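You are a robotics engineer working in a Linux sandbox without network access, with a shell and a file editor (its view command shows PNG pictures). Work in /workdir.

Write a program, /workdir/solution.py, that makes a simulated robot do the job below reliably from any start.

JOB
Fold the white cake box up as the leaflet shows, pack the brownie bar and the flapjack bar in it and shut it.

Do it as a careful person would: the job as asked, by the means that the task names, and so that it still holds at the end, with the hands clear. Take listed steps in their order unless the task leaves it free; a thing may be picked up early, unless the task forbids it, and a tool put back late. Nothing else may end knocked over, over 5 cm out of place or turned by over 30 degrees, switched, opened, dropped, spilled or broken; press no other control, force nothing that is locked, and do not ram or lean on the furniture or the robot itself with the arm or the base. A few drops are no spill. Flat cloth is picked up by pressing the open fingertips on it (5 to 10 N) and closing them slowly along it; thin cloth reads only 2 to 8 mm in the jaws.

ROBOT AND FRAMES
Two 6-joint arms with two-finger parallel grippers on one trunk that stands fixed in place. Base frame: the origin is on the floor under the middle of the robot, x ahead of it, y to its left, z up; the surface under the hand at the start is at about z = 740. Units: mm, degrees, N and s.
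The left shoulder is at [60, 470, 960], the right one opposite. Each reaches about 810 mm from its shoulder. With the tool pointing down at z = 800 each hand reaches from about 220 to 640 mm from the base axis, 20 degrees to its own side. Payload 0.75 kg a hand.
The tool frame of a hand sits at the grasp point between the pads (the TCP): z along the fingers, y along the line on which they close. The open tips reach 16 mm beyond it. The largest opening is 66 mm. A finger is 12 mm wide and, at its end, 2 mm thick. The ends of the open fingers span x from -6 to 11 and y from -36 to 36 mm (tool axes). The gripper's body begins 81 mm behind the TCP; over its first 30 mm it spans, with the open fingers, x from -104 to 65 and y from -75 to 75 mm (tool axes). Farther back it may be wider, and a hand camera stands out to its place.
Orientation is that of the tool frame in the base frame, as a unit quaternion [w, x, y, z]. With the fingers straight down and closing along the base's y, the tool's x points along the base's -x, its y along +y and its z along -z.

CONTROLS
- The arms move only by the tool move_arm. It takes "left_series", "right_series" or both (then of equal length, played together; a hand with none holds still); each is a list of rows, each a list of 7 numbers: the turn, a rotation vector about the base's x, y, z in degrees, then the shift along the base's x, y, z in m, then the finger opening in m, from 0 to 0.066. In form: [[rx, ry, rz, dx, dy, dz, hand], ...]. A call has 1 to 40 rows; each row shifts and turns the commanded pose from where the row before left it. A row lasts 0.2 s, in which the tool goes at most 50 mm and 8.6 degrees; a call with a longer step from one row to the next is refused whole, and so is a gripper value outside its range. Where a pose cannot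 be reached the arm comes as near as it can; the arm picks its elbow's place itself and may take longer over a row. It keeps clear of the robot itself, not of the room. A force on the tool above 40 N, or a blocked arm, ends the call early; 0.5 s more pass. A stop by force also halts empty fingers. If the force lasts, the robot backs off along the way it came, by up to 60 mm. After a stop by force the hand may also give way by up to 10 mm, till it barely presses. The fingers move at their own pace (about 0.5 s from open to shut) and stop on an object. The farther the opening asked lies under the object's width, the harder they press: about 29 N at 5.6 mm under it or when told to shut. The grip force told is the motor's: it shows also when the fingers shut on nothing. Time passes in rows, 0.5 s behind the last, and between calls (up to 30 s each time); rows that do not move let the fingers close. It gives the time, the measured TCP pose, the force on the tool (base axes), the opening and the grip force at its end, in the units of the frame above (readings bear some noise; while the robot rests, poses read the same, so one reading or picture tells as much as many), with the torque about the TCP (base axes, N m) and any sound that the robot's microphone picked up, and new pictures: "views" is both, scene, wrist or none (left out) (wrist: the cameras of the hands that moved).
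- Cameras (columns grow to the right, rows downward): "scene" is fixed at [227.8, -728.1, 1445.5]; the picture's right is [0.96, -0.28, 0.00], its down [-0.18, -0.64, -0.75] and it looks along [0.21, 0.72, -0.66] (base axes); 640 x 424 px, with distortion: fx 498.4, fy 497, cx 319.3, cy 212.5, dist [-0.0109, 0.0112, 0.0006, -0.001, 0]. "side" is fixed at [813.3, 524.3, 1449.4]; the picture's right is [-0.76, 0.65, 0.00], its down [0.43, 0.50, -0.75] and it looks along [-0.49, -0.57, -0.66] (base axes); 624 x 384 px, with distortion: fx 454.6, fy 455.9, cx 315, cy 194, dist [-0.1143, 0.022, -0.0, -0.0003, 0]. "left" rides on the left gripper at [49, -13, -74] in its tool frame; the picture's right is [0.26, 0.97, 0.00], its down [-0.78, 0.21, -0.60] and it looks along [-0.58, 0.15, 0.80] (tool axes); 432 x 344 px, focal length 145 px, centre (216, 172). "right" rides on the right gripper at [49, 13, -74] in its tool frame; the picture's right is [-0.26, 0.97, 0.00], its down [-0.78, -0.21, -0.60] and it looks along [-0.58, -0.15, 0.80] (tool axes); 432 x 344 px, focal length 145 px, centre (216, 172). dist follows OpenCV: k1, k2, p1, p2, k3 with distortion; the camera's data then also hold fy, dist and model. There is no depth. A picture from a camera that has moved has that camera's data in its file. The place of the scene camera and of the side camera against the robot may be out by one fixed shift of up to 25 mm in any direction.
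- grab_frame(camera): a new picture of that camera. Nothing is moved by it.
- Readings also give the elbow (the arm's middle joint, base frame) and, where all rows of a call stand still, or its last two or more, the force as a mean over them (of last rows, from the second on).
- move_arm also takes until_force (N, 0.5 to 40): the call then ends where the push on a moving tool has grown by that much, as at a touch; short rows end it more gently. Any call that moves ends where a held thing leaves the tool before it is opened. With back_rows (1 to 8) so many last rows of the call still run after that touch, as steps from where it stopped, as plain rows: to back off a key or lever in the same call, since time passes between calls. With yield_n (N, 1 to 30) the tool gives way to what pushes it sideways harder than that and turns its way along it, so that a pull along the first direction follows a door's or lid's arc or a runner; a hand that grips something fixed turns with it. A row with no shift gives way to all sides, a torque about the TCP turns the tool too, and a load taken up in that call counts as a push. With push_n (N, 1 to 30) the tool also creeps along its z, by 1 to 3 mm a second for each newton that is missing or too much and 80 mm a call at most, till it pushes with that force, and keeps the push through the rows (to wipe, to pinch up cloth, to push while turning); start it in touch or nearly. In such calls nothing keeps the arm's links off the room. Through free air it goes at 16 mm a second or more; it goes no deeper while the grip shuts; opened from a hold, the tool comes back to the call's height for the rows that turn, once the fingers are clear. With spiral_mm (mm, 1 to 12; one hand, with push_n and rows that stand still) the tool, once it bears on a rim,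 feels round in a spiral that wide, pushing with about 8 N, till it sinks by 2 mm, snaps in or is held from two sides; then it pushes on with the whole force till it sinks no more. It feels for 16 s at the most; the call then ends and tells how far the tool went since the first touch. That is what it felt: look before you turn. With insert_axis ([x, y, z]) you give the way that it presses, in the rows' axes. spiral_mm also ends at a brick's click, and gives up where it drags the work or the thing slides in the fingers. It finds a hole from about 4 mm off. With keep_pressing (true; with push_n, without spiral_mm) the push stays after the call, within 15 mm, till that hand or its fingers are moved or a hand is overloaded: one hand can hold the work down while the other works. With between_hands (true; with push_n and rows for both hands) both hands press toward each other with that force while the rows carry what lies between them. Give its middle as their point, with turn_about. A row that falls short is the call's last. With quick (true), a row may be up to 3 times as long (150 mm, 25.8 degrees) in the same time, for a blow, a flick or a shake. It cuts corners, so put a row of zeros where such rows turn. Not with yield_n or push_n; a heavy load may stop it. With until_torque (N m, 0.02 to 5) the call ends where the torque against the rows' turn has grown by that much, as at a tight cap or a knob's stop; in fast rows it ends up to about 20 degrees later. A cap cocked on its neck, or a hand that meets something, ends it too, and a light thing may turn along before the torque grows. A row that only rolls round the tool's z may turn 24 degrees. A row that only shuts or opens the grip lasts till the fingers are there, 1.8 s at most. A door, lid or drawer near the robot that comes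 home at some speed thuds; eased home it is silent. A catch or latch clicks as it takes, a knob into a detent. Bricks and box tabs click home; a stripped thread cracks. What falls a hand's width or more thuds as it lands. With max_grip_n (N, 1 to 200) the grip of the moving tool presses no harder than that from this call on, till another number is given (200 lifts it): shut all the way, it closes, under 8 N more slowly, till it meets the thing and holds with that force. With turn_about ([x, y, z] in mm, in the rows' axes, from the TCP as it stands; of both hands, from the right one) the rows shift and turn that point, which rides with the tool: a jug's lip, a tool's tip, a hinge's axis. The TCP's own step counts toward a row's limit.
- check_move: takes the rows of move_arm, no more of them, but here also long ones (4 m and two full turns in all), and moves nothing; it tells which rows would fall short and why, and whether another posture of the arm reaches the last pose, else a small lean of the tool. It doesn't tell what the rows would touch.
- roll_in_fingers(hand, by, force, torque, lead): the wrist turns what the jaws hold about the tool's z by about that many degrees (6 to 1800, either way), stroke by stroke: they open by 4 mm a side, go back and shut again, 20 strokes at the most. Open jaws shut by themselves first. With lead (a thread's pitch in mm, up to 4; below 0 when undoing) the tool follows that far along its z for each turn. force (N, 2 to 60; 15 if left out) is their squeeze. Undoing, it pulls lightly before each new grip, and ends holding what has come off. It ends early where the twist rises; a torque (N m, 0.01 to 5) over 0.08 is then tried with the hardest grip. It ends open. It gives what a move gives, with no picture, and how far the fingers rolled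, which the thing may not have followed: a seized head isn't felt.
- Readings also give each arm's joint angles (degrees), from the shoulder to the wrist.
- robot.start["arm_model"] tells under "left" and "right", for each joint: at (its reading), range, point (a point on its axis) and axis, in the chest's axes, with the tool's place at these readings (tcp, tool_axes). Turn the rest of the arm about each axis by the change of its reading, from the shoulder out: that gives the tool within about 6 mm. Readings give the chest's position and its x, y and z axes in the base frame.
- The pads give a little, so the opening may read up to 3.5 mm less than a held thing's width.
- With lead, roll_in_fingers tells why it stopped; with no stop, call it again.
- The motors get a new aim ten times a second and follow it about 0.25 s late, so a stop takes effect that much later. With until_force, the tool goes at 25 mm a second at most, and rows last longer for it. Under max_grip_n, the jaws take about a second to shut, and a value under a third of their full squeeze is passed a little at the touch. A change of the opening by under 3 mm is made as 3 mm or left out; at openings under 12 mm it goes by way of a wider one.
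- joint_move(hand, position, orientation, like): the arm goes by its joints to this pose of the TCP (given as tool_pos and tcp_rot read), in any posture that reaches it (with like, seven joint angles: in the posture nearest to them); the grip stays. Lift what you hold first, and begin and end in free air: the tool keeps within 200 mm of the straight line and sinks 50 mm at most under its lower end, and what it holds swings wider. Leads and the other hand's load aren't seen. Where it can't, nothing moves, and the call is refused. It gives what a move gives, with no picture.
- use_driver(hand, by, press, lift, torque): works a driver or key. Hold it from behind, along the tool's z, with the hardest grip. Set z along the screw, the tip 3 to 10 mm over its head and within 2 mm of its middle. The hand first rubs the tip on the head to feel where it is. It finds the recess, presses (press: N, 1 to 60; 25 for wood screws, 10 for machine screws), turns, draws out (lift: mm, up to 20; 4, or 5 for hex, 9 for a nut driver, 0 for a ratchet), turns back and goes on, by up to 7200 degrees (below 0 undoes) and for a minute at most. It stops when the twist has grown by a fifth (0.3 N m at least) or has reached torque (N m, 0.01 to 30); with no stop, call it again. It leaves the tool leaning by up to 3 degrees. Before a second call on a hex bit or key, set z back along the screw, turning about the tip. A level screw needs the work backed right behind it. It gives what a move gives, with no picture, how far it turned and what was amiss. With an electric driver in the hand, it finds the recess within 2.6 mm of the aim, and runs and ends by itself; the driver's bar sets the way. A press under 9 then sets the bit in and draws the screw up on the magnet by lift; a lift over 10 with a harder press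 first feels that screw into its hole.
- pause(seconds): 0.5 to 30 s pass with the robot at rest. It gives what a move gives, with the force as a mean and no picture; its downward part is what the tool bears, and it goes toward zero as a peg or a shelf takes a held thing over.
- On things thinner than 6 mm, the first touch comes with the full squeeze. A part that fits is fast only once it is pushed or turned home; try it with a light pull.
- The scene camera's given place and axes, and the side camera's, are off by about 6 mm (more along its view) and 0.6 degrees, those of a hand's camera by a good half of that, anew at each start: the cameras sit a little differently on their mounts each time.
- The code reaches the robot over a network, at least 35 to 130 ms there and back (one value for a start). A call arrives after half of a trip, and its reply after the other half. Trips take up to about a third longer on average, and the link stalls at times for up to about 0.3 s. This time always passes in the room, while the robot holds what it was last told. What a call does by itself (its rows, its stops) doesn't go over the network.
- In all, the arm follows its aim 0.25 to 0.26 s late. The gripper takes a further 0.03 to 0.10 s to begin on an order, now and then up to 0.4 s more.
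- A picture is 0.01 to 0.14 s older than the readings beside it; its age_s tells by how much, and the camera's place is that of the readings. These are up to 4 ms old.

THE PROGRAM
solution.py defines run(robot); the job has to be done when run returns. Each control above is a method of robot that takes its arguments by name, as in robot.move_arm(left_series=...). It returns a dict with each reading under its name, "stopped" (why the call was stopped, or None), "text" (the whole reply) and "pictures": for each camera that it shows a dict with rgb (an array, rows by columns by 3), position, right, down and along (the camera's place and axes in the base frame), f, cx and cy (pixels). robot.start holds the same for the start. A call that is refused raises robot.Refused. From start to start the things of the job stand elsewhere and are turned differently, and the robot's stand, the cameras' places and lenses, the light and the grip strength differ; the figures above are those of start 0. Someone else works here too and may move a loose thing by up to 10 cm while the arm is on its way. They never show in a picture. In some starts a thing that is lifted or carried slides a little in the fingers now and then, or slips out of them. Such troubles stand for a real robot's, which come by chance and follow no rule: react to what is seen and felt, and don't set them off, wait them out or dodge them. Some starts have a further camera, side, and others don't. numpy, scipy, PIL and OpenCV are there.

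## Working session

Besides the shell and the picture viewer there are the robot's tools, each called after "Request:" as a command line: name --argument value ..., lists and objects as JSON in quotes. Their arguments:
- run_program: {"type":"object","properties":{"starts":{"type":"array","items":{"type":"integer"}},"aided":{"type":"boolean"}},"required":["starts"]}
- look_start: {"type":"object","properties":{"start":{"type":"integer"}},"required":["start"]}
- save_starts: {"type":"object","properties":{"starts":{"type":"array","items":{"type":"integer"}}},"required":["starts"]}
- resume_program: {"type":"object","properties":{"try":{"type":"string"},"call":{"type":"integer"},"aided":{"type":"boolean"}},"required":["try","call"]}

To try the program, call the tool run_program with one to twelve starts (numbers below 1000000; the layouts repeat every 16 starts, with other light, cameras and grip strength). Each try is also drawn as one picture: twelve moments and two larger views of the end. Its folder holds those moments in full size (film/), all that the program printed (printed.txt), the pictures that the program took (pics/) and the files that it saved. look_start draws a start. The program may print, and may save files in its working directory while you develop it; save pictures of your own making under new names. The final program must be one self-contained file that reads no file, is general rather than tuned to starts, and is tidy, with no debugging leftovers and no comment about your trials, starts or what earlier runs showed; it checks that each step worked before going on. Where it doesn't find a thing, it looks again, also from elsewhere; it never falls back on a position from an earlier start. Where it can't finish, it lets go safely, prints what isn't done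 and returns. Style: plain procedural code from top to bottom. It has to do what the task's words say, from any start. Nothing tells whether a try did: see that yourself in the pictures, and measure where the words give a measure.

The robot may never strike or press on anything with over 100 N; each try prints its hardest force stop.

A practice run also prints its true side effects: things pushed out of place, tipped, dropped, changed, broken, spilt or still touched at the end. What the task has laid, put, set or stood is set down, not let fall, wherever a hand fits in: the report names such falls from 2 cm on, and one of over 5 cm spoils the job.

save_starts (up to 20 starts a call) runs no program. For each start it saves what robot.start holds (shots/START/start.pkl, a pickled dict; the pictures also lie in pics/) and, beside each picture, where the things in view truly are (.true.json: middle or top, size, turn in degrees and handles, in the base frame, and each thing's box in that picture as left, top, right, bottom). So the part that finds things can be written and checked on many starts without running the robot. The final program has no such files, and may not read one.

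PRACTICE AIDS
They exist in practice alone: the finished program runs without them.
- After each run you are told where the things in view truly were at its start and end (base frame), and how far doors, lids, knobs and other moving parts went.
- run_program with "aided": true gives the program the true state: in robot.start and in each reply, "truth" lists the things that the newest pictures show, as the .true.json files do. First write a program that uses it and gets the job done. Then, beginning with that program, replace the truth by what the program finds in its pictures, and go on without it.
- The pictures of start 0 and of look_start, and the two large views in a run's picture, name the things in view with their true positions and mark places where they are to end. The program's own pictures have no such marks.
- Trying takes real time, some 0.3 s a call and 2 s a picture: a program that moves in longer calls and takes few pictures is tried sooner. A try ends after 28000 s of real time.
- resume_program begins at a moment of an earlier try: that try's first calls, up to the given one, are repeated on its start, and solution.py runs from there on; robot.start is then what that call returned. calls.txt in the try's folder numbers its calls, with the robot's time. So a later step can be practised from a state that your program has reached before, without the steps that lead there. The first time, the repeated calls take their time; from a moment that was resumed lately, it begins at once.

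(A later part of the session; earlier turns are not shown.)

```bash
cd /workdir; ls; wc -l src/*; cat b2.sh; cat src/1core.py
```

```text
CAL.pkl
__pycache__
b.sh
b2.sh
ba.py
cal.py
calfix.py
core.py
d.sh
d1.py
d2.py
d2o.py
d3.py
d4.py
d5.py
d6.py
d7.py
dev.py
dev2.py
dr.py
dry.py
exp
exp_lift.py
fit0.py
fits.pkl
geo.py
half.npy
job1.py
job2.py
job2_old.py
job3.py
job3_old.py
job3_pre.py
job4.py
job5.py
kin.py
lay.py
lay2.py
leaf.py
lg.py
lg2.py
lib0.py
mk.sh
mont.py
off.py
out.sh
pickposes.py
pics
plot.py
poses.pkl
rect.py
runs
s2.sh
shots
solution.py
src
src_068
src_076
src_087
st.py
start0
sum.sh
t1.py
t10.py
t11.py
t12.py
t13.py
t14.py
t15.py
t16.py
t17.py
t18.py
t19.py
t2.py
t20.py
t21.py
t22.py
t23.py
t24.py
t25.py
t26.py
t27.py
t3.py
t5.py
t6.py
t7.py
t8.py
t9.py
tips.py
tipsdev.py
top.py
trk.py
trk2.py
trk3.py
trk4.py
v
vis.py
vis_old.py
  320 src/1core.py
  363 src/2vis.py
  302 src/3bars.py
  442 src/4fold.py
   63 src/5run.py
 1490 total
#!/bin/bash
# b2.sh [exp]: build the final program, or the program with the harness and an experiment
cd /workdir; cat src/*.py > solution.py
if [ -n "$1" ]; then n=$(wc -l < solution.py); { echo "HARNESS = $n"; cat dev2.py; echo "$1"; } >> solution.py; fi
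python3 -m py_compile solution.py; python3 -m pyflakes solution.py 2>/dev/null | head
"""Fold the white cake box, pack the brownie bar and the flapjack bar in it, and shut it."""

import itertools

import numpy as np
import cv2
from scipy.ndimage import map_coordinates
from scipy.spatial.transform import Rotation

# ---------------------------------------------------------------- geometry

HANDS = ("left", "right")
TABLE = 740.0
TIP = np.array([3.5, 0.0, 16.0])            # middle of the shut fingers' edge, tool frame
JOINTS = [0, 1, 3, 4, 5, 6]                 # the readings list a fixed joint too
STIFFNESS = np.array([200.0, 260, 230, 70, 150, 70])    # N m per radian at each joint
state = {}


class Failed(Exception):
    """A step could not be carried through."""


def unit(v):
    v = np.asarray(v, float)
    return v / np.linalg.norm(v)


def turn(rotvec):
    return cv2.Rodrigues(np.asarray(rotvec, float))[0]


def rotvec(R):
    return Rotation.from_matrix(R).as_rotvec()


def frame(z, y):
    """Tool axes with the fingers along z, closing as nearly along y as can be."""
    z = unit(z)
    y = unit(y - z * np.dot(y, z))
    return np.column_stack([np.cross(y, z), y, z])


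def read_pose(reply, hand):
    w, x, y, z = reply[hand + "_tcp_rot"]
    return np.array(reply[hand + "_tool_pos"], float), Rotation.from_quat([x, y, z, w]).as_matrix()


# ---------------------------------------------------------------- arm model

def forward(arm, q):
    """TCP, tool axes, joint points and joint axes at the joint angles q."""
    R, t, points, axes = np.eye(3), np.zeros(3), np.empty((6, 3)), np.empty((6, 3))
    for i in range(6):
        points[i], axes[i] = R @ arm["point"][i] + t, R @ arm["axis"][i]
        R = R @ turn(arm["axis"][i] * (q[i] - arm["at"][i]))
        t = points[i] - R @ arm["point"][i]
    return R @ arm["tcp"] + t, R @ arm["axes"], points, axes


def inverse(arm, p, R, q):
    """Joint angles near q for a pose, and the distance that is left."""
    q, (low, high) = q.copy(), arm["range"].T
    for _ in range(40):
        p0, R0, points, axes = forward(arm, q)
        error = np.concatenate([p - p0, 200 * cv2.Rodrigues(R @ R0.T)[0].ravel()])
        if np.abs(error).max() < 0.01:
            break
        J = np.vstack([np.cross(axes, p0 - points).T, 200 * axes.T])
        while True:     # joints at the end of their range are left out, one by one
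            step = np.linalg.solve(J.T @ J + np.eye(6), J.T @ error)
            blocked = np.abs(step) * np.where(step < 0, q <= low, q >= high)
            if blocked.max() < 1e-9:
                break
            J[:, blocked.argmax()] = 0
        q = np.clip(q + step * min(1, 0.4 / (np.abs(step).max() + 1e-12)), low, high)
    return q, np.linalg.norm(error)


def gravity(arm, q):
    """Rough torque of the arm's own weight at each joint, N m."""
    p, R, points, axes = forward(arm, q)
    masses = ((1, 0.8, 0.3 * points[1] + 0.7 * points[2]), (2, 0.32, (points[2] + points[3]) / 2),
              (3, 0.41, 0.3 * points[3] + 0.7 * points[4]), (4, 0.12, (points[4] + points[5]) / 2),
              (5, 0.6, p + R @ [-20, 0, -105]))
    torque = np.zeros(6)
    for last, mass, at in masses:
        lever = at - points[:last + 1]
        torque[:last + 1] += 0.00981 * mass * (axes[:last + 1, 1] * lever[:, 0] - axes[:last + 1, 0] * lever[:, 1])
    return torque


def true_pose(arm, q, cal=None):
    """Where the TCP really is at the joint readings q.  cal: joint zeros, tilt and shift of the foot, camera mount."""
    cal = arm["cal"] if cal is None else cal
    p, R = forward(arm, q + np.radians(cal[:6]))[:2]
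    tilt, foot = turn(np.radians(cal[6:9])), arm["point"][1]
    return foot + tilt @ (p - foot) + cal[9:12], tilt @ R


def joints_for(arm, p, R, q):
    """Joint readings at which the TCP really has this pose."""
    cal = arm["cal"]
    tilt, foot, zero = turn(np.radians(cal[6:9])), arm["point"][1], np.radians(cal[:6])
    q, left = inverse(arm, foot + tilt.T @ (p - foot - cal[9:12]), tilt.T @ R, q + zero)
    return q - zero, left


def take_readings(reply):
    state["clicks"] += str(reply.get("heard")).count("click")
    for hand in HANDS:
        arm = state[hand]
        if hand + "_tool_pos" in reply:
            q = np.radians(np.array(reply[hand + "_joint angles"])[JOINTS])
            p, R = read_pose(reply, hand)
            for _ in range(2):
                p0, R0, points, axes = forward(arm, q)
                J = np.vstack([np.cross(axes, p0 - points).T, 80 * axes.T])
                q = q + np.linalg.solve(J.T @ J + 1500 * np.eye(6), J.T @ np.r_[p - p0, 80 * rotvec(R @ R0.T)])
            arm["q"], arm["width"] = q, reply[hand + "_width"]
    return reply


def set_up(robot):
    state.clear()
    state.update(robot=robot, part=None, folds={}, misses=[], rolled=False, clicks=0, attempt=0, firmness=1.0)
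    start = robot.start
    chest = np.array([0, 0, round(start["chest position"][2])])
    for hand in HANDS:
        model = start["arm_model"][hand]
        state[hand] = {
            "at": np.radians(np.array(model["at"])[JOINTS]),
            "range": np.radians(np.array(model["range"])[JOINTS]),
            "point": np.array(model["point"])[JOINTS] + chest,
            "axis": np.array([unit(a) for a in np.array(model["axis"])[JOINTS]]),
            "tcp": np.array(model["tcp"]) + chest,
            "axes": Rotation.from_matrix(np.array(model["tool_axes"]).T).as_matrix(),
            "cal": np.zeros(18),
            "lead": np.zeros((2, 6)),
            "push": np.zeros(3),
            "astray": False,
            "opening": float(start[hand + "_width"])}
        state[hand]["range"][2, 0] = 0.35       # the elbow is never quite stretched
    take_readings(start)
    for hand in HANDS:
        arm = state[hand]
        arm["aim"] = arm["q"] + dead_band(arm, arm["q"]).mean(0)
        arm["goal"] = true_pose(arm, arm["q"])


# ---------------------------------------------------------------- motion

def dead_band(arm, q):
    """How far the command has to lead each joint to move it down (row 0) and up (row 1)."""
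    torque = gravity(arm, q)
    sag = -torque * [0, 0.21, 0.12, 0.5, 0.1, 0]
    friction = np.array([0.18, 0.45 + 0.1 * abs(torque[1]), 0.55, 0.2, 0.27, 0.25])
    return np.radians([sag - friction, sag + friction]) + arm["lead"]


def interpolate(hand, way, step, degrees):
    """Short steps from the hand's last goal through waypoints (position, axes, opening[, force of the fingertips])."""
    arm = state[hand]
    (p0, R0), w0, f0, poses = arm["goal"], arm["opening"], arm["push"], []
    for p, R, w, *force in way:
        p, R, w = p0 if p is None else np.asarray(p, float), R0 if R is None else R, w0 if w is None else w
        f = np.asarray(force[0], float) if force else np.zeros(3)
        rv = rotvec(R @ R0.T)
        a, b = p0 + R0 @ TIP, p + R @ TIP
        n = int(max(np.linalg.norm(b - a) / step, np.degrees(np.linalg.norm(rv)) / degrees, np.linalg.norm(f - f0) / 8)) + 1
        for t in np.arange(1, n + 1) / n:
            Rt = turn(rv * t) @ R0
            poses.append((a + t * (b - a) - Rt @ TIP, Rt, w, f0 + t * (f - f0)))
        p0, R0, w0, f0 = p, R, w, f
    return poses


def force_lead(arm, q, force):
    """How far the command has to lead each joint for the fingertips to push with this force."""
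    p, R, points, axes = forward(arm, q)
    return np.cross(axes, p + R @ TIP - points) @ force * state["firmness"] / 1000 / STIFFNESS


def rows_for(hand, poses):
    """move_arm rows that lead the joints through the poses, with their friction fed forward."""
    arm = state[hand]
    q, at, aim, rows = arm["q"], arm["q"].copy(), arm["aim"].copy(), []
    p0, R0 = forward(arm, aim)[:2]
    way, push = np.zeros(6), arm["push"]
    for p, R, w, force in poses:
        q, left = joints_for(arm, p, R, q)
        if left > 3 + 0.4 * max(0, (p + R @ TIP)[2] - TABLE - 20):
            raise Failed("the %s hand can't reach %s" % (hand, np.round(p)))
        band = dead_band(arm, q) + force_lead(arm, q, force)
        moved = np.abs(q - at) > np.radians([0.04, 0.05, 0.08, 0.15, 0.1, 0.2])
        urged = np.where(moved, q - at, force_lead(arm, q, force - push))
        driven = np.abs(urged) > 0.0006
        way = np.where(driven, np.sign(urged), way)
        at, push = np.where(moved, q, at), force
        aim = np.where(driven, q + np.where(way > 0, band[1], band[0]), np.clip(aim, at + band[0], at + band[1]))
        p1, R1 = forward(arm, aim)[:2]
        rv = np.degrees(rotvec(R1 @ R0.T))
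        n = int(max(np.linalg.norm(p1 - p0) / 48, np.linalg.norm(rv) / 8.4)) + 1
        rows += [[*(rv / n).tolist(), *((p1 - p0) / n / 1000).tolist(), min(66.0, max(0.0, float(w))) / 1000]] * n
        p0, R0 = p1, R1
    return rows, {"aim": aim, "wanted": q, "way": way, "goal": poses[-1][:2], "opening": poses[-1][2],
                  "push": poses[-1][3]}


def send(series, **options):
    """Play rows.  A stop leaves both arms' commands where the arms are; what follows it presses less firmly."""
    reply = take_readings(state["robot"].move_arm(**{hand + "_series": rows for hand, rows in series.items()}, **options))
    if reply["stopped"] or "out of reach" in reply["text"]:
        for arm in (state[hand] for hand in HANDS):
            arm.update(aim=arm["q"].copy(), goal=true_pose(arm, arm["q"]), push=np.zeros(3), astray=True,
                       lead=arm["lead"] - arm["lead"].mean(0))
        state["firmness"] = max(0.5, state["firmness"] - 0.15)
        raise Failed(reply["stopped"] or "a row was out of reach")
    return reply


def move(left=None, right=None, step=25.0, degrees=6.0, free=True, views=None, **options):
    """Move the hands through their waypoints; in free air the friction estimate learns from the result."""
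    series, plans = {}, {}
    for hand, way in (("left", left), ("right", right)):
        if way is not None:
            way = [way] if isinstance(way, tuple) else way
            series[hand], plans[hand] = rows_for(hand, interpolate(hand, way, step, degrees))
    count = max(len(rows) for rows in series.values()) + 1
    for rows in series.values():
        rows += [[0.0] * 6 + [rows[-1][6]]] * (count - len(rows))
    for first in range(0, count, 40):
        if views and first + 40 >= count:
            options["views"] = views
        reply = send({hand: rows[first:first + 40] for hand, rows in series.items()}, **options)
    for hand, plan in plans.items():
        arm = state[hand]
        arm.update(plan)
        if free and arm["astray"]:
            arm["aim"], arm["astray"] = arm["aim"] + arm["q"] - plan["wanted"], False
        elif free:
            miss = np.clip(plan["wanted"] - arm["q"], -0.03, 0.03)
            arm["lead"] += miss * np.where(plan["way"] == [[-1], [1]], 0.8, 0.4) * (plan["way"] != 0)
    return reply


def bear(hand, force):
    """Let the fingertips, where they now touch, push with this force; returns the force read, friction included."""
    arm = state[hand]
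    lead = force_lead(arm, arm["q"], force)
    band = dead_band(arm, arm["q"])
    aim = arm["q"] + lead + band.mean(0) + np.clip(lead / 0.003, -1, 1) * (band[1] - band[0]) / 2
    (p0, R0), (p1, R1) = forward(arm, arm["aim"])[:2], forward(arm, aim)[:2]
    row = [*(np.degrees(rotvec(R1 @ R0.T)) / 4).tolist(), *((p1 - p0) / 4000).tolist(), float(arm["opening"]) / 1000]
    reply = send({hand: [row] * 4})
    arm["aim"], arm["goal"], arm["push"] = aim, true_pose(arm, arm["q"]), np.asarray(force, float)
    return np.linalg.norm(reply[hand + "_wrist_force"])


def grip(hand, opening, force=200):
    """Set the opening and the limit of the squeeze; returns the width reached."""
    state[hand]["opening"] = opening
    return send({hand: [[0.0] * 6 + [opening / 1000]] * 2}, max_grip_n=force)[hand + "_width"]


def dwell(seconds=7.0):
    """Wait; a crease that is kept bent meanwhile sets."""
    take_readings(state["robot"].pause(seconds=seconds))


def tip_of(hand):
    p, R = true_pose(state[hand], state[hand]["q"])
    return p + R @ TIP


def miss_of(hand):
    p, R = state[hand]["goal"]
    return tip_of(hand) - (p + R @ TIP)


def settle(*hands, within=1.2, tries=4):
    """Repeat the last goal till the fingertips are on it."""
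    for _ in range(tries):
        off = [hand for hand in hands if np.linalg.norm(miss_of(hand)) > within]
        if not off:
            break
        move(**{hand: (None, None, None) for hand in off})


def posture(hand, pose):
    """Joint angles for a pose with the wrist bent the usual way, or None if it is out of reach."""
    arm = state[hand]
    for roll in (0.0, 2.0, -2.0):
        q, left = joints_for(arm, *pose[:2], np.array([0.9, 0.4, 1.3, 0.0, 1.0, roll]))
        if left < 0.5 and q[4] > 0.15 and abs(q[3]) < 2.4 and abs(q[5]) < 2.95:
            return q
    return None


def swing(hand, pose, start=None):
    """Waypoints that take the arm to a pose by its joints."""
    arm = state[hand]
    q0 = joints_for(arm, *(start or arm["goal"])[:2], arm["q"])[0]
    q1 = posture(hand, pose)
    if q1 is None:
        raise Failed("the %s hand can't reach %s" % (hand, np.round(pose[0])))
    count = int(np.abs(q1 - q0).max() / 0.1) + 1
    return [(*true_pose(arm, q0 + (q1 - q0) * (i + 1) / count), pose[2]) for i in range(count)]


def raised(pose, height):
    """The pose with its fingertips at least this high over the table."""
    p, R = pose[:2]
    return p + [0, 0, max(0.0, TABLE + height - (p + R @ TIP)[2])], R, pose[2] if len(pose) > 2 else None


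def travel(hand, pose, height=110.0, **options):
    """Go up to a safe height, across, and down to the pose."""
    up = raised(state[hand]["goal"], height)
    return move(**{hand: [up] + swing(hand, raised(pose, height), up) + [pose]}, step=35, degrees=8, **options)
```

```bash
cd /workdir; cat src/4fold.py
```

```text
# ---------------------------------------------------------------- flaps

# For each flap: the point of its crease at which it is lifted, and its length from there.
FLAPS = {("side", -1): ((-81.5, -55), 53.5), ("side", 1): ((81.5, -55), 53.5), "inner": ((0, 146.3), 52.5),
         ("wing", -1): ((-77.1, -245), 45.3), ("wing", 1): ((77.1, -245), 45.3), "flap": ((0, -303), 44.9)}


def hold(hand, along, lean=0.65):
    """Keep the card down with the shut fingertips, at this place on its middle line."""
    if state[hand]["push"].any() and np.linalg.norm(tip_of(hand) - to_base(state["box"], (0, along, 0))) < 20:
        return
    z, y = ((0.1, -lean, -1), -ALONG_X) if hand == "left" else ((0, lean, -1), ALONG_X)
    let_go(hand)
    travel(hand, at((0, along, 16), z, y))
    locate_box()
    move(**{hand: at((0, along, 16), z, y)})
    settle(hand, within=2, tries=1)
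    move(**{hand: at((0, along, 2), z, y)}, step=4, free=False)
    to_spare = 33 - bear(hand, 12 * DOWN)
    bear(hand, min(20, 12 + to_spare) * DOWN)


def lift_flap(name):
    """Pin the card beside a crease with one fingertip, take the flat flap's edge on the other pad, and tip the hand."""
    (hinge, length), outward, shift = FLAPS[name], PANELS[name][1], np.zeros(3)
    hand, pin, angle = ("left", 4.5, 36) if name == "inner" else ("right", 6.0, 38 if name == "flap" else 40)
    y, wide = ALONG_Y if outward[1] else -ALONG_X, length + pin + 5
    # The tilt that puts the outer tip on the table, a little more for the lid's flaps.
    misses = state["misses"].count(name)
    level = (2.4, 3.4, 1.6, 2.9, 4.0, 2.0)[misses % 6] + 0.8 * (PANELS[name][0] == "lid")

    def fingers(tipped, height, opening, press=0.0, width=None):
        z = DOWN + np.tan(np.radians(tipped - level)) * outward
        p, R, _ = at([*hinge, height] - pin * outward, z, y, width or opening, -np.sign(outward @ y))
        return p + shift, R, opening, press * DOWN

    def pinch(tipped):
        return fingers(tipped, 2, length + pin - 14, 22 + 12 * (outward[0] > 0), length + pin * np.cos(np.radians(tipped)))

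    if hand == "right":
        rest("left")
    travel(hand, fingers(0, 25, wide), 70)
    locate_box()
    move(**{hand: fingers(0, 14, wide)})
    for _ in range(4):
        settle(hand)
        move(**{hand: [fingers(0, 2, wide), fingers(0, 2, wide, 22)]}, step=4, free=False)
        off = (miss_of(hand) + shift) * [1, 1, 0]
        if abs(off @ place_of(state["box"])[1] @ outward) < 2:
            break
        shift -= 0.8 * off
        move(**{hand: [fingers(0, 3, wide), fingers(0, 14, wide)]}, step=4, free=False)
    else:
        return False
    move(**{hand: [pinch(0)] * 5}, free=False, max_grip_n=9)
    squeeze = move(**{hand: [pinch(a) for a in np.linspace(3, angle, 10)]}, free=False)[hand + "_grip_force"]
    move(**{hand: [fingers(angle, 3, wide - 4, 4), fingers(angle, 10, wide)]}, step=8, free=False, max_grip_n=200)
    move(**{hand: fingers(angle / 2, 70, 66)}, step=15)
    state["folds"][name] = 17 if squeeze > 3 else 5
    if squeeze <= 3:
        state["misses"].append(name)
    return squeeze > 3


def pad_by(hinge, outward, y, opening=66, tilt=5.0):
    """Waypoints for the pad of an open hand beside a flap: by distance outward from its hinge, height and push."""
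    def pad(distance, height, push=(0, 0)):
        z = DOWN - np.tan(np.radians(tilt)) * outward
        pose = at([*hinge, height] + distance * outward, z, y, opening, np.sign(outward @ y))
        return *pose, place_of(state["box"])[1] @ (push[0] * outward - push[1] * DOWN)

    return pad


def fold_over(pad, length, angle, push):
    """Catch the lifted edge of a flap on the right pad, lead it over to an angle and let the crease set there."""
    def over(a, force):
        c, s = np.cos(np.radians(a)), np.sin(np.radians(a))
        return pad((length - 9) * c + 1.5 * s, 1.5 + (length - 9) * s - 1.5 * c, (-force * s, force * c))

    travel("right", pad(length + 8, 14), 75)
    move(right=[pad(length + 8, 1), pad(length - 2, 1)], step=8, free=False)
    arc = [over(a, max(0, a - 70) / 18) for a in (10, 25, 45, 70, 90, 105, 125, 140) if a < angle - 8]
    move(right=arc + [over(angle - 8, push)], step=5, free=False)
    dwell(2)
    move(right=over(angle, push), step=2, free=False)
    dwell()
    move(right=[over(angle - 20, 0), over(angle - 55, 0), pad(35, length + 15)], step=10)


def fold_flap(name):
    """Bend a side or a lid wing so far that it springs back to square.

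    The lid's flap is bent less: its spring against the front wall is what keeps the lid shut."""
    (hinge, length), outward = FLAPS[name], PANELS[name][1]
    enough = 55 if name == "flap" else 80
    if locate_box(name) < enough:
        if state["folds"][name] < 12 and state["attempt"] and not lift_flap(name):
            return False
        if name == "flap":
            hold("left", -185, 0.55)
            fold_over(pad_by(hinge, outward, ALONG_Y, 25, 35), length, 115, 3)
        elif name[0] == "wing":
            hold("left", -185, 0.55)
            fold_over(pad_by((hinge[0], -268), outward, ALONG_X), length, 155, 7)
        else:
            hold("left", 35)
            fold_over(pad_by(hinge, outward, ALONG_X), length, 158, 7)
            state["folds"].update({("ear", name[1], end): -32 for end in (-1, 1)})
        locate_box(name)
    return state["folds"][name] >= enough


# ---------------------------------------------------------------- ears

def fold_ear(side, end):
    """Sweep an ear round with the inner finger, well past square, while the outer finger backs the side wall.

    A back ear is bent a little farther: if it stood out, the back wall would wedge under it."""
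    def fingers(inner, outer, along, height, lean=0.8):
        z = (-0.012 * max(0, inner - 105) * (side < 0), -lean * end, -1)
        return at((side * (inner + outer) / 2, end * (83.2 + along), height), z, -end * ALONG_X, outer - inner)

    def sweep(a, outer=0, lean=0.8):
        across, along = 45 * np.sin(np.radians(a)), 45 * np.cos(np.radians(a))
        inner = 82.7 - across + 1.5 * np.sign(along)
        return fingers(inner, max(inner, outer), along + 7, 13 + across * (0.12 if a <= 90 else 0.08), lean)

    hand, name = "left" if end > 0 else "right", ("ear", side, end)
    hold(*(("right", -25) if end > 0 else ("left", 100)))
    travel(hand, fingers(130, 130, 95, 45), 90)
    locate_box()
    move(**{hand: [fingers(130, 130, 72, 15), fingers(130, 130, 46, 13)]}, step=10)
    to_square = [sweep(-10), sweep(10), sweep(30, 70), sweep(50, 90), sweep(70, 94), sweep(88, 93, 0.55)]
    beyond = [sweep(105, 88, 0.3)] + [sweep(a, 85, 0.3) for a in (120, 135, 149 if end > 0 else 157)]
    move(**{hand: to_square}, step=8, free=False)
    move(**{hand: beyond}, step=6, free=False)
    dwell()
    move(**{hand: [fingers(inner, 85, -30, 15, 0.3) for inner in (47, 38, 29, 20, 17, 17)]}, free=False)
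    reply = move(**{hand: [fingers(22, 88, -33, 25, 0.3), fingers(24, 90, -30, 75, 0.3)]}, step=15, views="wrist")
    state["folds"][name] = read_ear(views_in(reply)[0], name)
    return state["folds"][name] >= 65


# ---------------------------------------------------------------- the front wall

def jaws(lower, upper, push=(0, 0)):
    """Waypoint of the left hand with its two fingertips at these (Y, Z) in the middle of the box."""
    across = np.subtract(lower, upper)
    pose = at((0, *np.add(lower, upper) / 2), (0, across[1], -across[0]), (0, *across), np.linalg.norm(across))
    return *pose, place_of(state["box"])[1] @ [0, *push]


def raise_front():
    """Get a finger under the inner wall's lifted edge and lead the front wall up against the ears."""
    if locate_box("front") < 20:
        hold("right", -25)
        if state["attempt"] and not lift_flap("inner"):
            return False
        pad = pad_by((0, 86.7), ALONG_Y, ALONG_Y, 52, 45)
        travel("left", pad(125, 35), 70)
        move(left=pad(122, 6), step=10, free=False)
        move(left=[pad(103, 4), pad(99, 14)], step=6, free=False)
        arc = ((93, 25), (90, 40), (88, 55), (88, 70), (88, 85), (88, 95))
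        move(left=[pad(r * np.cos(np.radians(a)), r * np.sin(np.radians(a))) for r, a in arc], step=10, free=False)
        dwell(3)
        move(left=[pad(40, 85), pad(90, 90), pad(125, 90)], step=15)
        locate_box("front")
    return state["folds"]["front"] >= 20


def roll_front():
    """Stand the front wall up with one finger, roll its top and the inner wall over the ears with the other, and lock it."""
    def rising(angle, opening):
        angle, tilt = np.radians([angle, 48])
        upper = np.array([86.7 + 94 * np.cos(angle), 1.5 + 94 * np.sin(angle)])
        return jaws(upper + opening * np.array([np.cos(tilt), -np.sin(tilt)]), upper)

    if state["attempt"]:
        locate_box("front", "top", "inner")
        state["rolled"] |= state["folds"]["top"] + state["folds"]["inner"] > 70
    hold("right", -25)
    if state["rolled"]:     # the wall now leans out with its top hooked over, so the lower finger keeps low and close to it
        travel("left", jaws((160, 32), (133, 90)), 80)
        path = [(108, 32, 83, 90), (87, 40, 64, 92), (86, 40, 54, 72), (87, 36, 46, 56), (88, 26, 46, 36),
                (88, 18, 50, 22), (89, 14, 56, 13), (94, 17, 61, 11)]
    else:
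        travel("left", jaws((205.1, 69.9), (205, 70)), 70)
        move(left=jaws((185.1, 54.9), (185, 55)), step=15)
        move(left=[rising(35, 0.1), rising(55, 15), rising(70, 35), rising(85, 55)], step=10, free=False)
        path = [(110, 55, 68, 95), (98, 46, 52, 85), (95, 38, 42, 70), (94, 30, 38, 52), (93, 22, 43, 32),
                (99, 16, 49, 20), (105, 11, 55, 12), (103.2, 17.9, 58.8, 10.1)]
    for tips in path:
        move(left=jaws(tips[:2], tips[2:]), step=6, degrees=4, free=False)
    state["folds"].update(front=90, top=90, inner=90)
    state["rolled"] = True
    bear("right", 6 * DOWN)
    seat_tabs()
    rest(*HANDS)
    return locate_box("front", "top", "inner") > 78 and (state["clicks"] >= 2 or state["attempt"] >= 2)


def seat_tabs():
    """Pinch the inner wall against the front wall and draw it down till its tabs click into the floor.

    If they are too tight for that, the right hand presses on the wall's top meanwhile."""
    def astride(y, height, tilt=0, opening=0, x=0):
        return at((x, y, height), (0, np.tan(np.radians(tilt)), -1), ALONG_Y, opening)

    def stroke(x):
        move(left=[(*astride(83, 12, x=x), 20 * DOWN), (*astride(83, 5, x=x), 24 * DOWN)], step=2, free=False)
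        bear("left", np.zeros(3))

    def helping(x, y, height, press=0.0):
        z = (0.8, 0.35, -1)
        return *at((x, y, height), z, np.cross(ALONG_Y, z)), press * DOWN

    for _ in range(6):
        grip("left", 0)
        move(left=astride(82, 15, -2), degrees=2, free=False)
        if state["left"]["width"] < 11:
            break
        grip("left", 45)
        move(left=astride(81, 14, 10, 45), free=False)
    if not 5 < state["left"]["width"] < 11:
        raise Failed("the inner wall doesn't lie against the front wall")
    grip("left", 0, 12)
    stroke(0)
    if state["clicks"] < 2:
        grip("left", 16)
        move(left=astride(83, 25, 0, 16, 40), step=8, free=False)
        grip("left", 0, 12)
        let_go("right")
        travel("right", helping(-120, -10, 110))
        move(right=helping(-62, 80, 70), step=15)
        settle("right", within=1.5)
        move(right=[helping(-62, 80, 57), helping(-62, 80, 55, 22)], step=4, free=False)
        stroke(40)
        move(right=[helping(-62, 80, 57), helping(-64, 80, 72)], step=4, free=False)
        move(right=helping(-120, -10, 110), step=15)
    grip("left", 45)
    move(left=raised(state["left"]["goal"], 100), step=15)


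# ---------------------------------------------------------------- sliding the half-folded box

def on_front(height, opening=0.0, tipped=0.0):
    """Waypoint of the left fingers astride the front wall, with the box tipped over its front edge."""
    R = turn([-np.radians(tipped), 0, 0])
    return at([0, 88.2, 0] + R @ [0, -4.8, height], R @ DOWN, ALONG_Y, opening)


def take_front(height, force):
    """Grip the rolled front wall with the left hand."""
    travel("left", on_front(75, 40), 90)
    locate_box()
    move(left=on_front(75, 40))
    settle("left", within=2)
    move(left=on_front(height, 40), step=10)
    if not 5 < grip("left", 0, force) < 13:
        raise Failed("the front wall isn't between the fingers")


def shift_box(place):
    """Take the box by its rolled front wall and slide it to a place."""
    take_front(30, 15)
    state["box"] = place.copy()
    move(left=on_front(30), step=10, degrees=3)
    settle("left", within=2)
    grip("left", 40)
    move(left=on_front(90, 40), step=15)


def draw_box(place):
    """Slide the box to a place with a hand that holds it down."""
    hand, along = ("right", -25) if "front" in state["folds"] else ("left", 100)
    hold(hand, along)
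    shift, (p, R) = np.array([*(place - state["box"])[:2], 0]), state[hand]["goal"]
    shift, force = shift + 6 * unit(shift), 8 * unit(shift) + 20 * DOWN     # the card trails the command
    move(**{hand: [(p, R, None, force), (p + shift, R, None, force), (p + shift, R, None, 20 * DOWN)]}, step=10, free=False)
    state["box"] = state["box"] + [*(tip_of(hand) - p - R @ TIP)[:2], 0]


def place_box(slack):
    """Bring the box to the place for the present part of the work, unless it lies there or its lid is already over."""
    place, degrees = state[state["part"]], 4 + slack / 2 if state["part"] == "lid" else 90
    if not lies_at(place, 14 + slack, degrees):
        rest(*HANDS)
        if state["part"] != "lid":
            draw_box(place)
        elif "back" not in state["folds"] or locate_box("back", "lid") < 60:
            shift_box(place)
        rest(*HANDS)
        locate_box()
    return lies_at(place, 14 + slack, degrees)


def move_on(part):
    """Go over to the next part of the work, with the bars out of its way."""
    clear_bars()
    state["part"] = part
    return place_box(2 * state["attempt"])


# ---------------------------------------------------------------- the back wall and the lid

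FROM_BEHIND = (0, 1, -1)    # the right fingers' direction when they work on the lid's outside


def on_panel(name, point, **folds):
    """Where a point of the flat blank lies in the box frame with some creases at other angles."""
    origin, axes = folded(BASE, {**state["folds"], **folds})[name]
    return origin + axes @ point - [0, 0, TABLE]


def raise_back():
    """Lead the back wall up to square by the lid's flap, then lay the lid out again for its wings to be folded."""
    def fingers(back, lid, opening, finger):
        point = on_panel("flap", (0, -325, 1.5 + 2.5 * finger), back=back, lid=lid)
        return at(np.maximum(point, [0, -400, 1 + 0.7 * opening * (finger > 0)]), FROM_BEHIND, ALONG_Y, opening, finger)

    def below(y, height):
        return at((0, y, height), FROM_BEHIND, ALONG_Y, 40, -1)

    if state["attempt"] and locate_box("flap") < 10 and not lift_flap("flap"):
        return False
    hold("left", 0)
    travel("right", below(-360, 25), 75)
    move(right=[below(-358, 5), below(-336, 3)], step=8, free=False)
    for back in (4, 10, 20, 30, 40, 50, 60, 70, 80, 90):
        move(right=fingers(back, min(20 + state["attempt"], 0.7 * back), 40, -1), step=12, free=False)
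    risen = locate_box("back", "lid") > 70
    way_down = [fingers(70, 12, 40, -1), fingers(55, 8, 40, -1)] + [fingers(a, 0, 40, 1) for a in (45, 35, 25, 15)]
    move(right=way_down, step=25, free=False)
    move(right=[fingers(8, 0, 16, 1), fingers(0, 0, 16, 1)], step=10, free=False)
    state["folds"].update(back=1, lid=0)
    dwell()
    hold("left", -185, 0.55)
    move(right=[below(-330, 2), below(-365, 4), below(-375, 50)], step=15, free=False)
    return risen


def behind_lid(back, lid, along=70.0):
    """Waypoint of the shut right fingertips on the outside of the lid."""
    return at(on_panel("lid", (0, -139.7 - along, -2), back=back, lid=lid), FROM_BEHIND, -ALONG_X)


def stand_lid():
    """Tip the box forward to get a finger under its lid, and set the back wall's crease so that the lid stays up."""
    rest(*HANDS)
    if locate_box("back", "lid") < 28:
        travel("right", at((0, -345, 15), FROM_BEHIND, -ALONG_X), 100)
        settle("right", within=2)
        take_front(25, 20)
        move(left=[on_front(25, 0, a) for a in (5, 10, 15, 20)], degrees=3, free=False)
        move(right=at((0, -275, 8), FROM_BEHIND, -ALONG_X), step=12, free=False)
        move(left=[on_front(25, 0, a) for a in (15, 10, 5, 0)], degrees=3, free=False)
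        for arc in ((15, 25, 35, 45), (55, 65, 75, 85, 92)):
            move(right=[behind_lid(a, min(20, 0.5 * a), 135) for a in arc], step=15, free=False)
        dwell()
        move(right=[behind_lid(a, 8, 135) for a in (75, 60, 45, 30, 20)], step=20, free=False)
        grip("left", 40)
        move(left=on_front(90, 40), right=drawn_back("right"), step=15)
        rest(*HANDS)
        locate_box("back", "lid")
    return state["folds"]["back"] >= 28


def lies_in_box(pose):
    return np.abs(from_base(state["box"], to_base(pose, BAR_OUTLINE))[:, :2]).max() < 88


def pack(name, along):
    """Lay a bar across the box's floor at this place."""
    views = views_in(rest(*HANDS, views="both"))
    locate_box()
    pose = find_bar(name, views)
    if not lies_in_box(pose):
        spot = np.array([*to_base(state["box"], (0, along, 0))[:2], state["box"][2] + 90])
        carry_bar(name, pose, [spot], CARD, 72)
    score, pose = search_bar(overlook(state["box"]), name, state["box"], CARD)
    return score > 0.4 and lies_in_box(pose)


def lead_lid():
    """With the left fingers on the rim, push the back wall up and the lid over till its flap nears the front wall."""
    def rim(y, height, press=0.0):
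        return *at((0, y, height), (0.1, -1, -1), -ALONG_X), press * DOWN

    travel("left", rim(84, 70), 110)
    locate_box()
    move(left=rim(84, 70))
    settle("left", within=2)
    move(left=[rim(84, 58), rim(84, 56, 12)], step=4, free=False)
    travel("right", behind_lid(20, 0, 120), 120)
    move(right=behind_lid(20, 0))
    settle("right", within=2)
    move(right=[behind_lid(a, min(20, 0.3 * a)) for a in (35, 45, 55, 65, 75, 85, 91)], step=20, free=False)
    for arc in ((30, 36), (42, 48), (55, 62)):
        move(right=[behind_lid(91, a) for a in arc], step=8, free=False)
    move(left=[rim(84, 58), rim(90, 62), rim(150, 90), rim(150, 150)], step=12, free=False)


def tuck_flap():
    """With the right fingers behind the box, pinch the flap in over the lid's corner and press the lid home."""
    def corner(lid, flap, gap=0.0):
        return jaws(on_panel("flap", (0, -334, -gap), back=89, lid=lid, flap=flap)[1:],
                    on_panel("lid", (0, -278, -gap), back=89, lid=lid)[1:])

    def behind(y, height):
        return at((0, y, height), FROM_BEHIND, -ALONG_X)

    p, R, opening, _ = corner(69, 70, 8)
    move(left=swing("left", (p - 25 * R[:, 2], R, opening)), right=behind_lid(91, 65), step=20)
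    settle("left", within=1.5)
    move(left=corner(69, 70), step=5, free=False)
    move(right=[behind_lid(91, 55), behind(-104, 72), behind(-102, 36), behind(-91, 36)], step=10, free=False)
    for lid, flap in ((69, 82), (69, 93), (69, 104), (69, 116), (73, 116), (77, 116)):
        move(left=corner(lid, flap), step=3, degrees=3, free=False)
    down = [jaws((82, 62), (46, 84)), jaws((83, 61), (48, 72)), jaws((82.5, 59), (50, 59))]
    move(left=down, step=3, degrees=3, free=False)
    move(left=jaws((82.5, 55), (50, 55), (0, -12)), step=3, free=False)
    dwell()
    move(left=[jaws((82.5, 58), (50, 58)), jaws((82.5, 100), (50, 100))], right=[behind(-105, 40), behind(-130, 80)],
         step=8, free=False)


def is_shut():
    rest(*HANDS)
    return locate_box("back", "lid") + state["folds"]["lid"] > 172


def shut():
    if not is_shut():
        lead_lid()
        tuck_flap()
        state["folds"].update(back=88, lid=92, flap=87)
        dwell(5)
        return is_shut()
    return True
```

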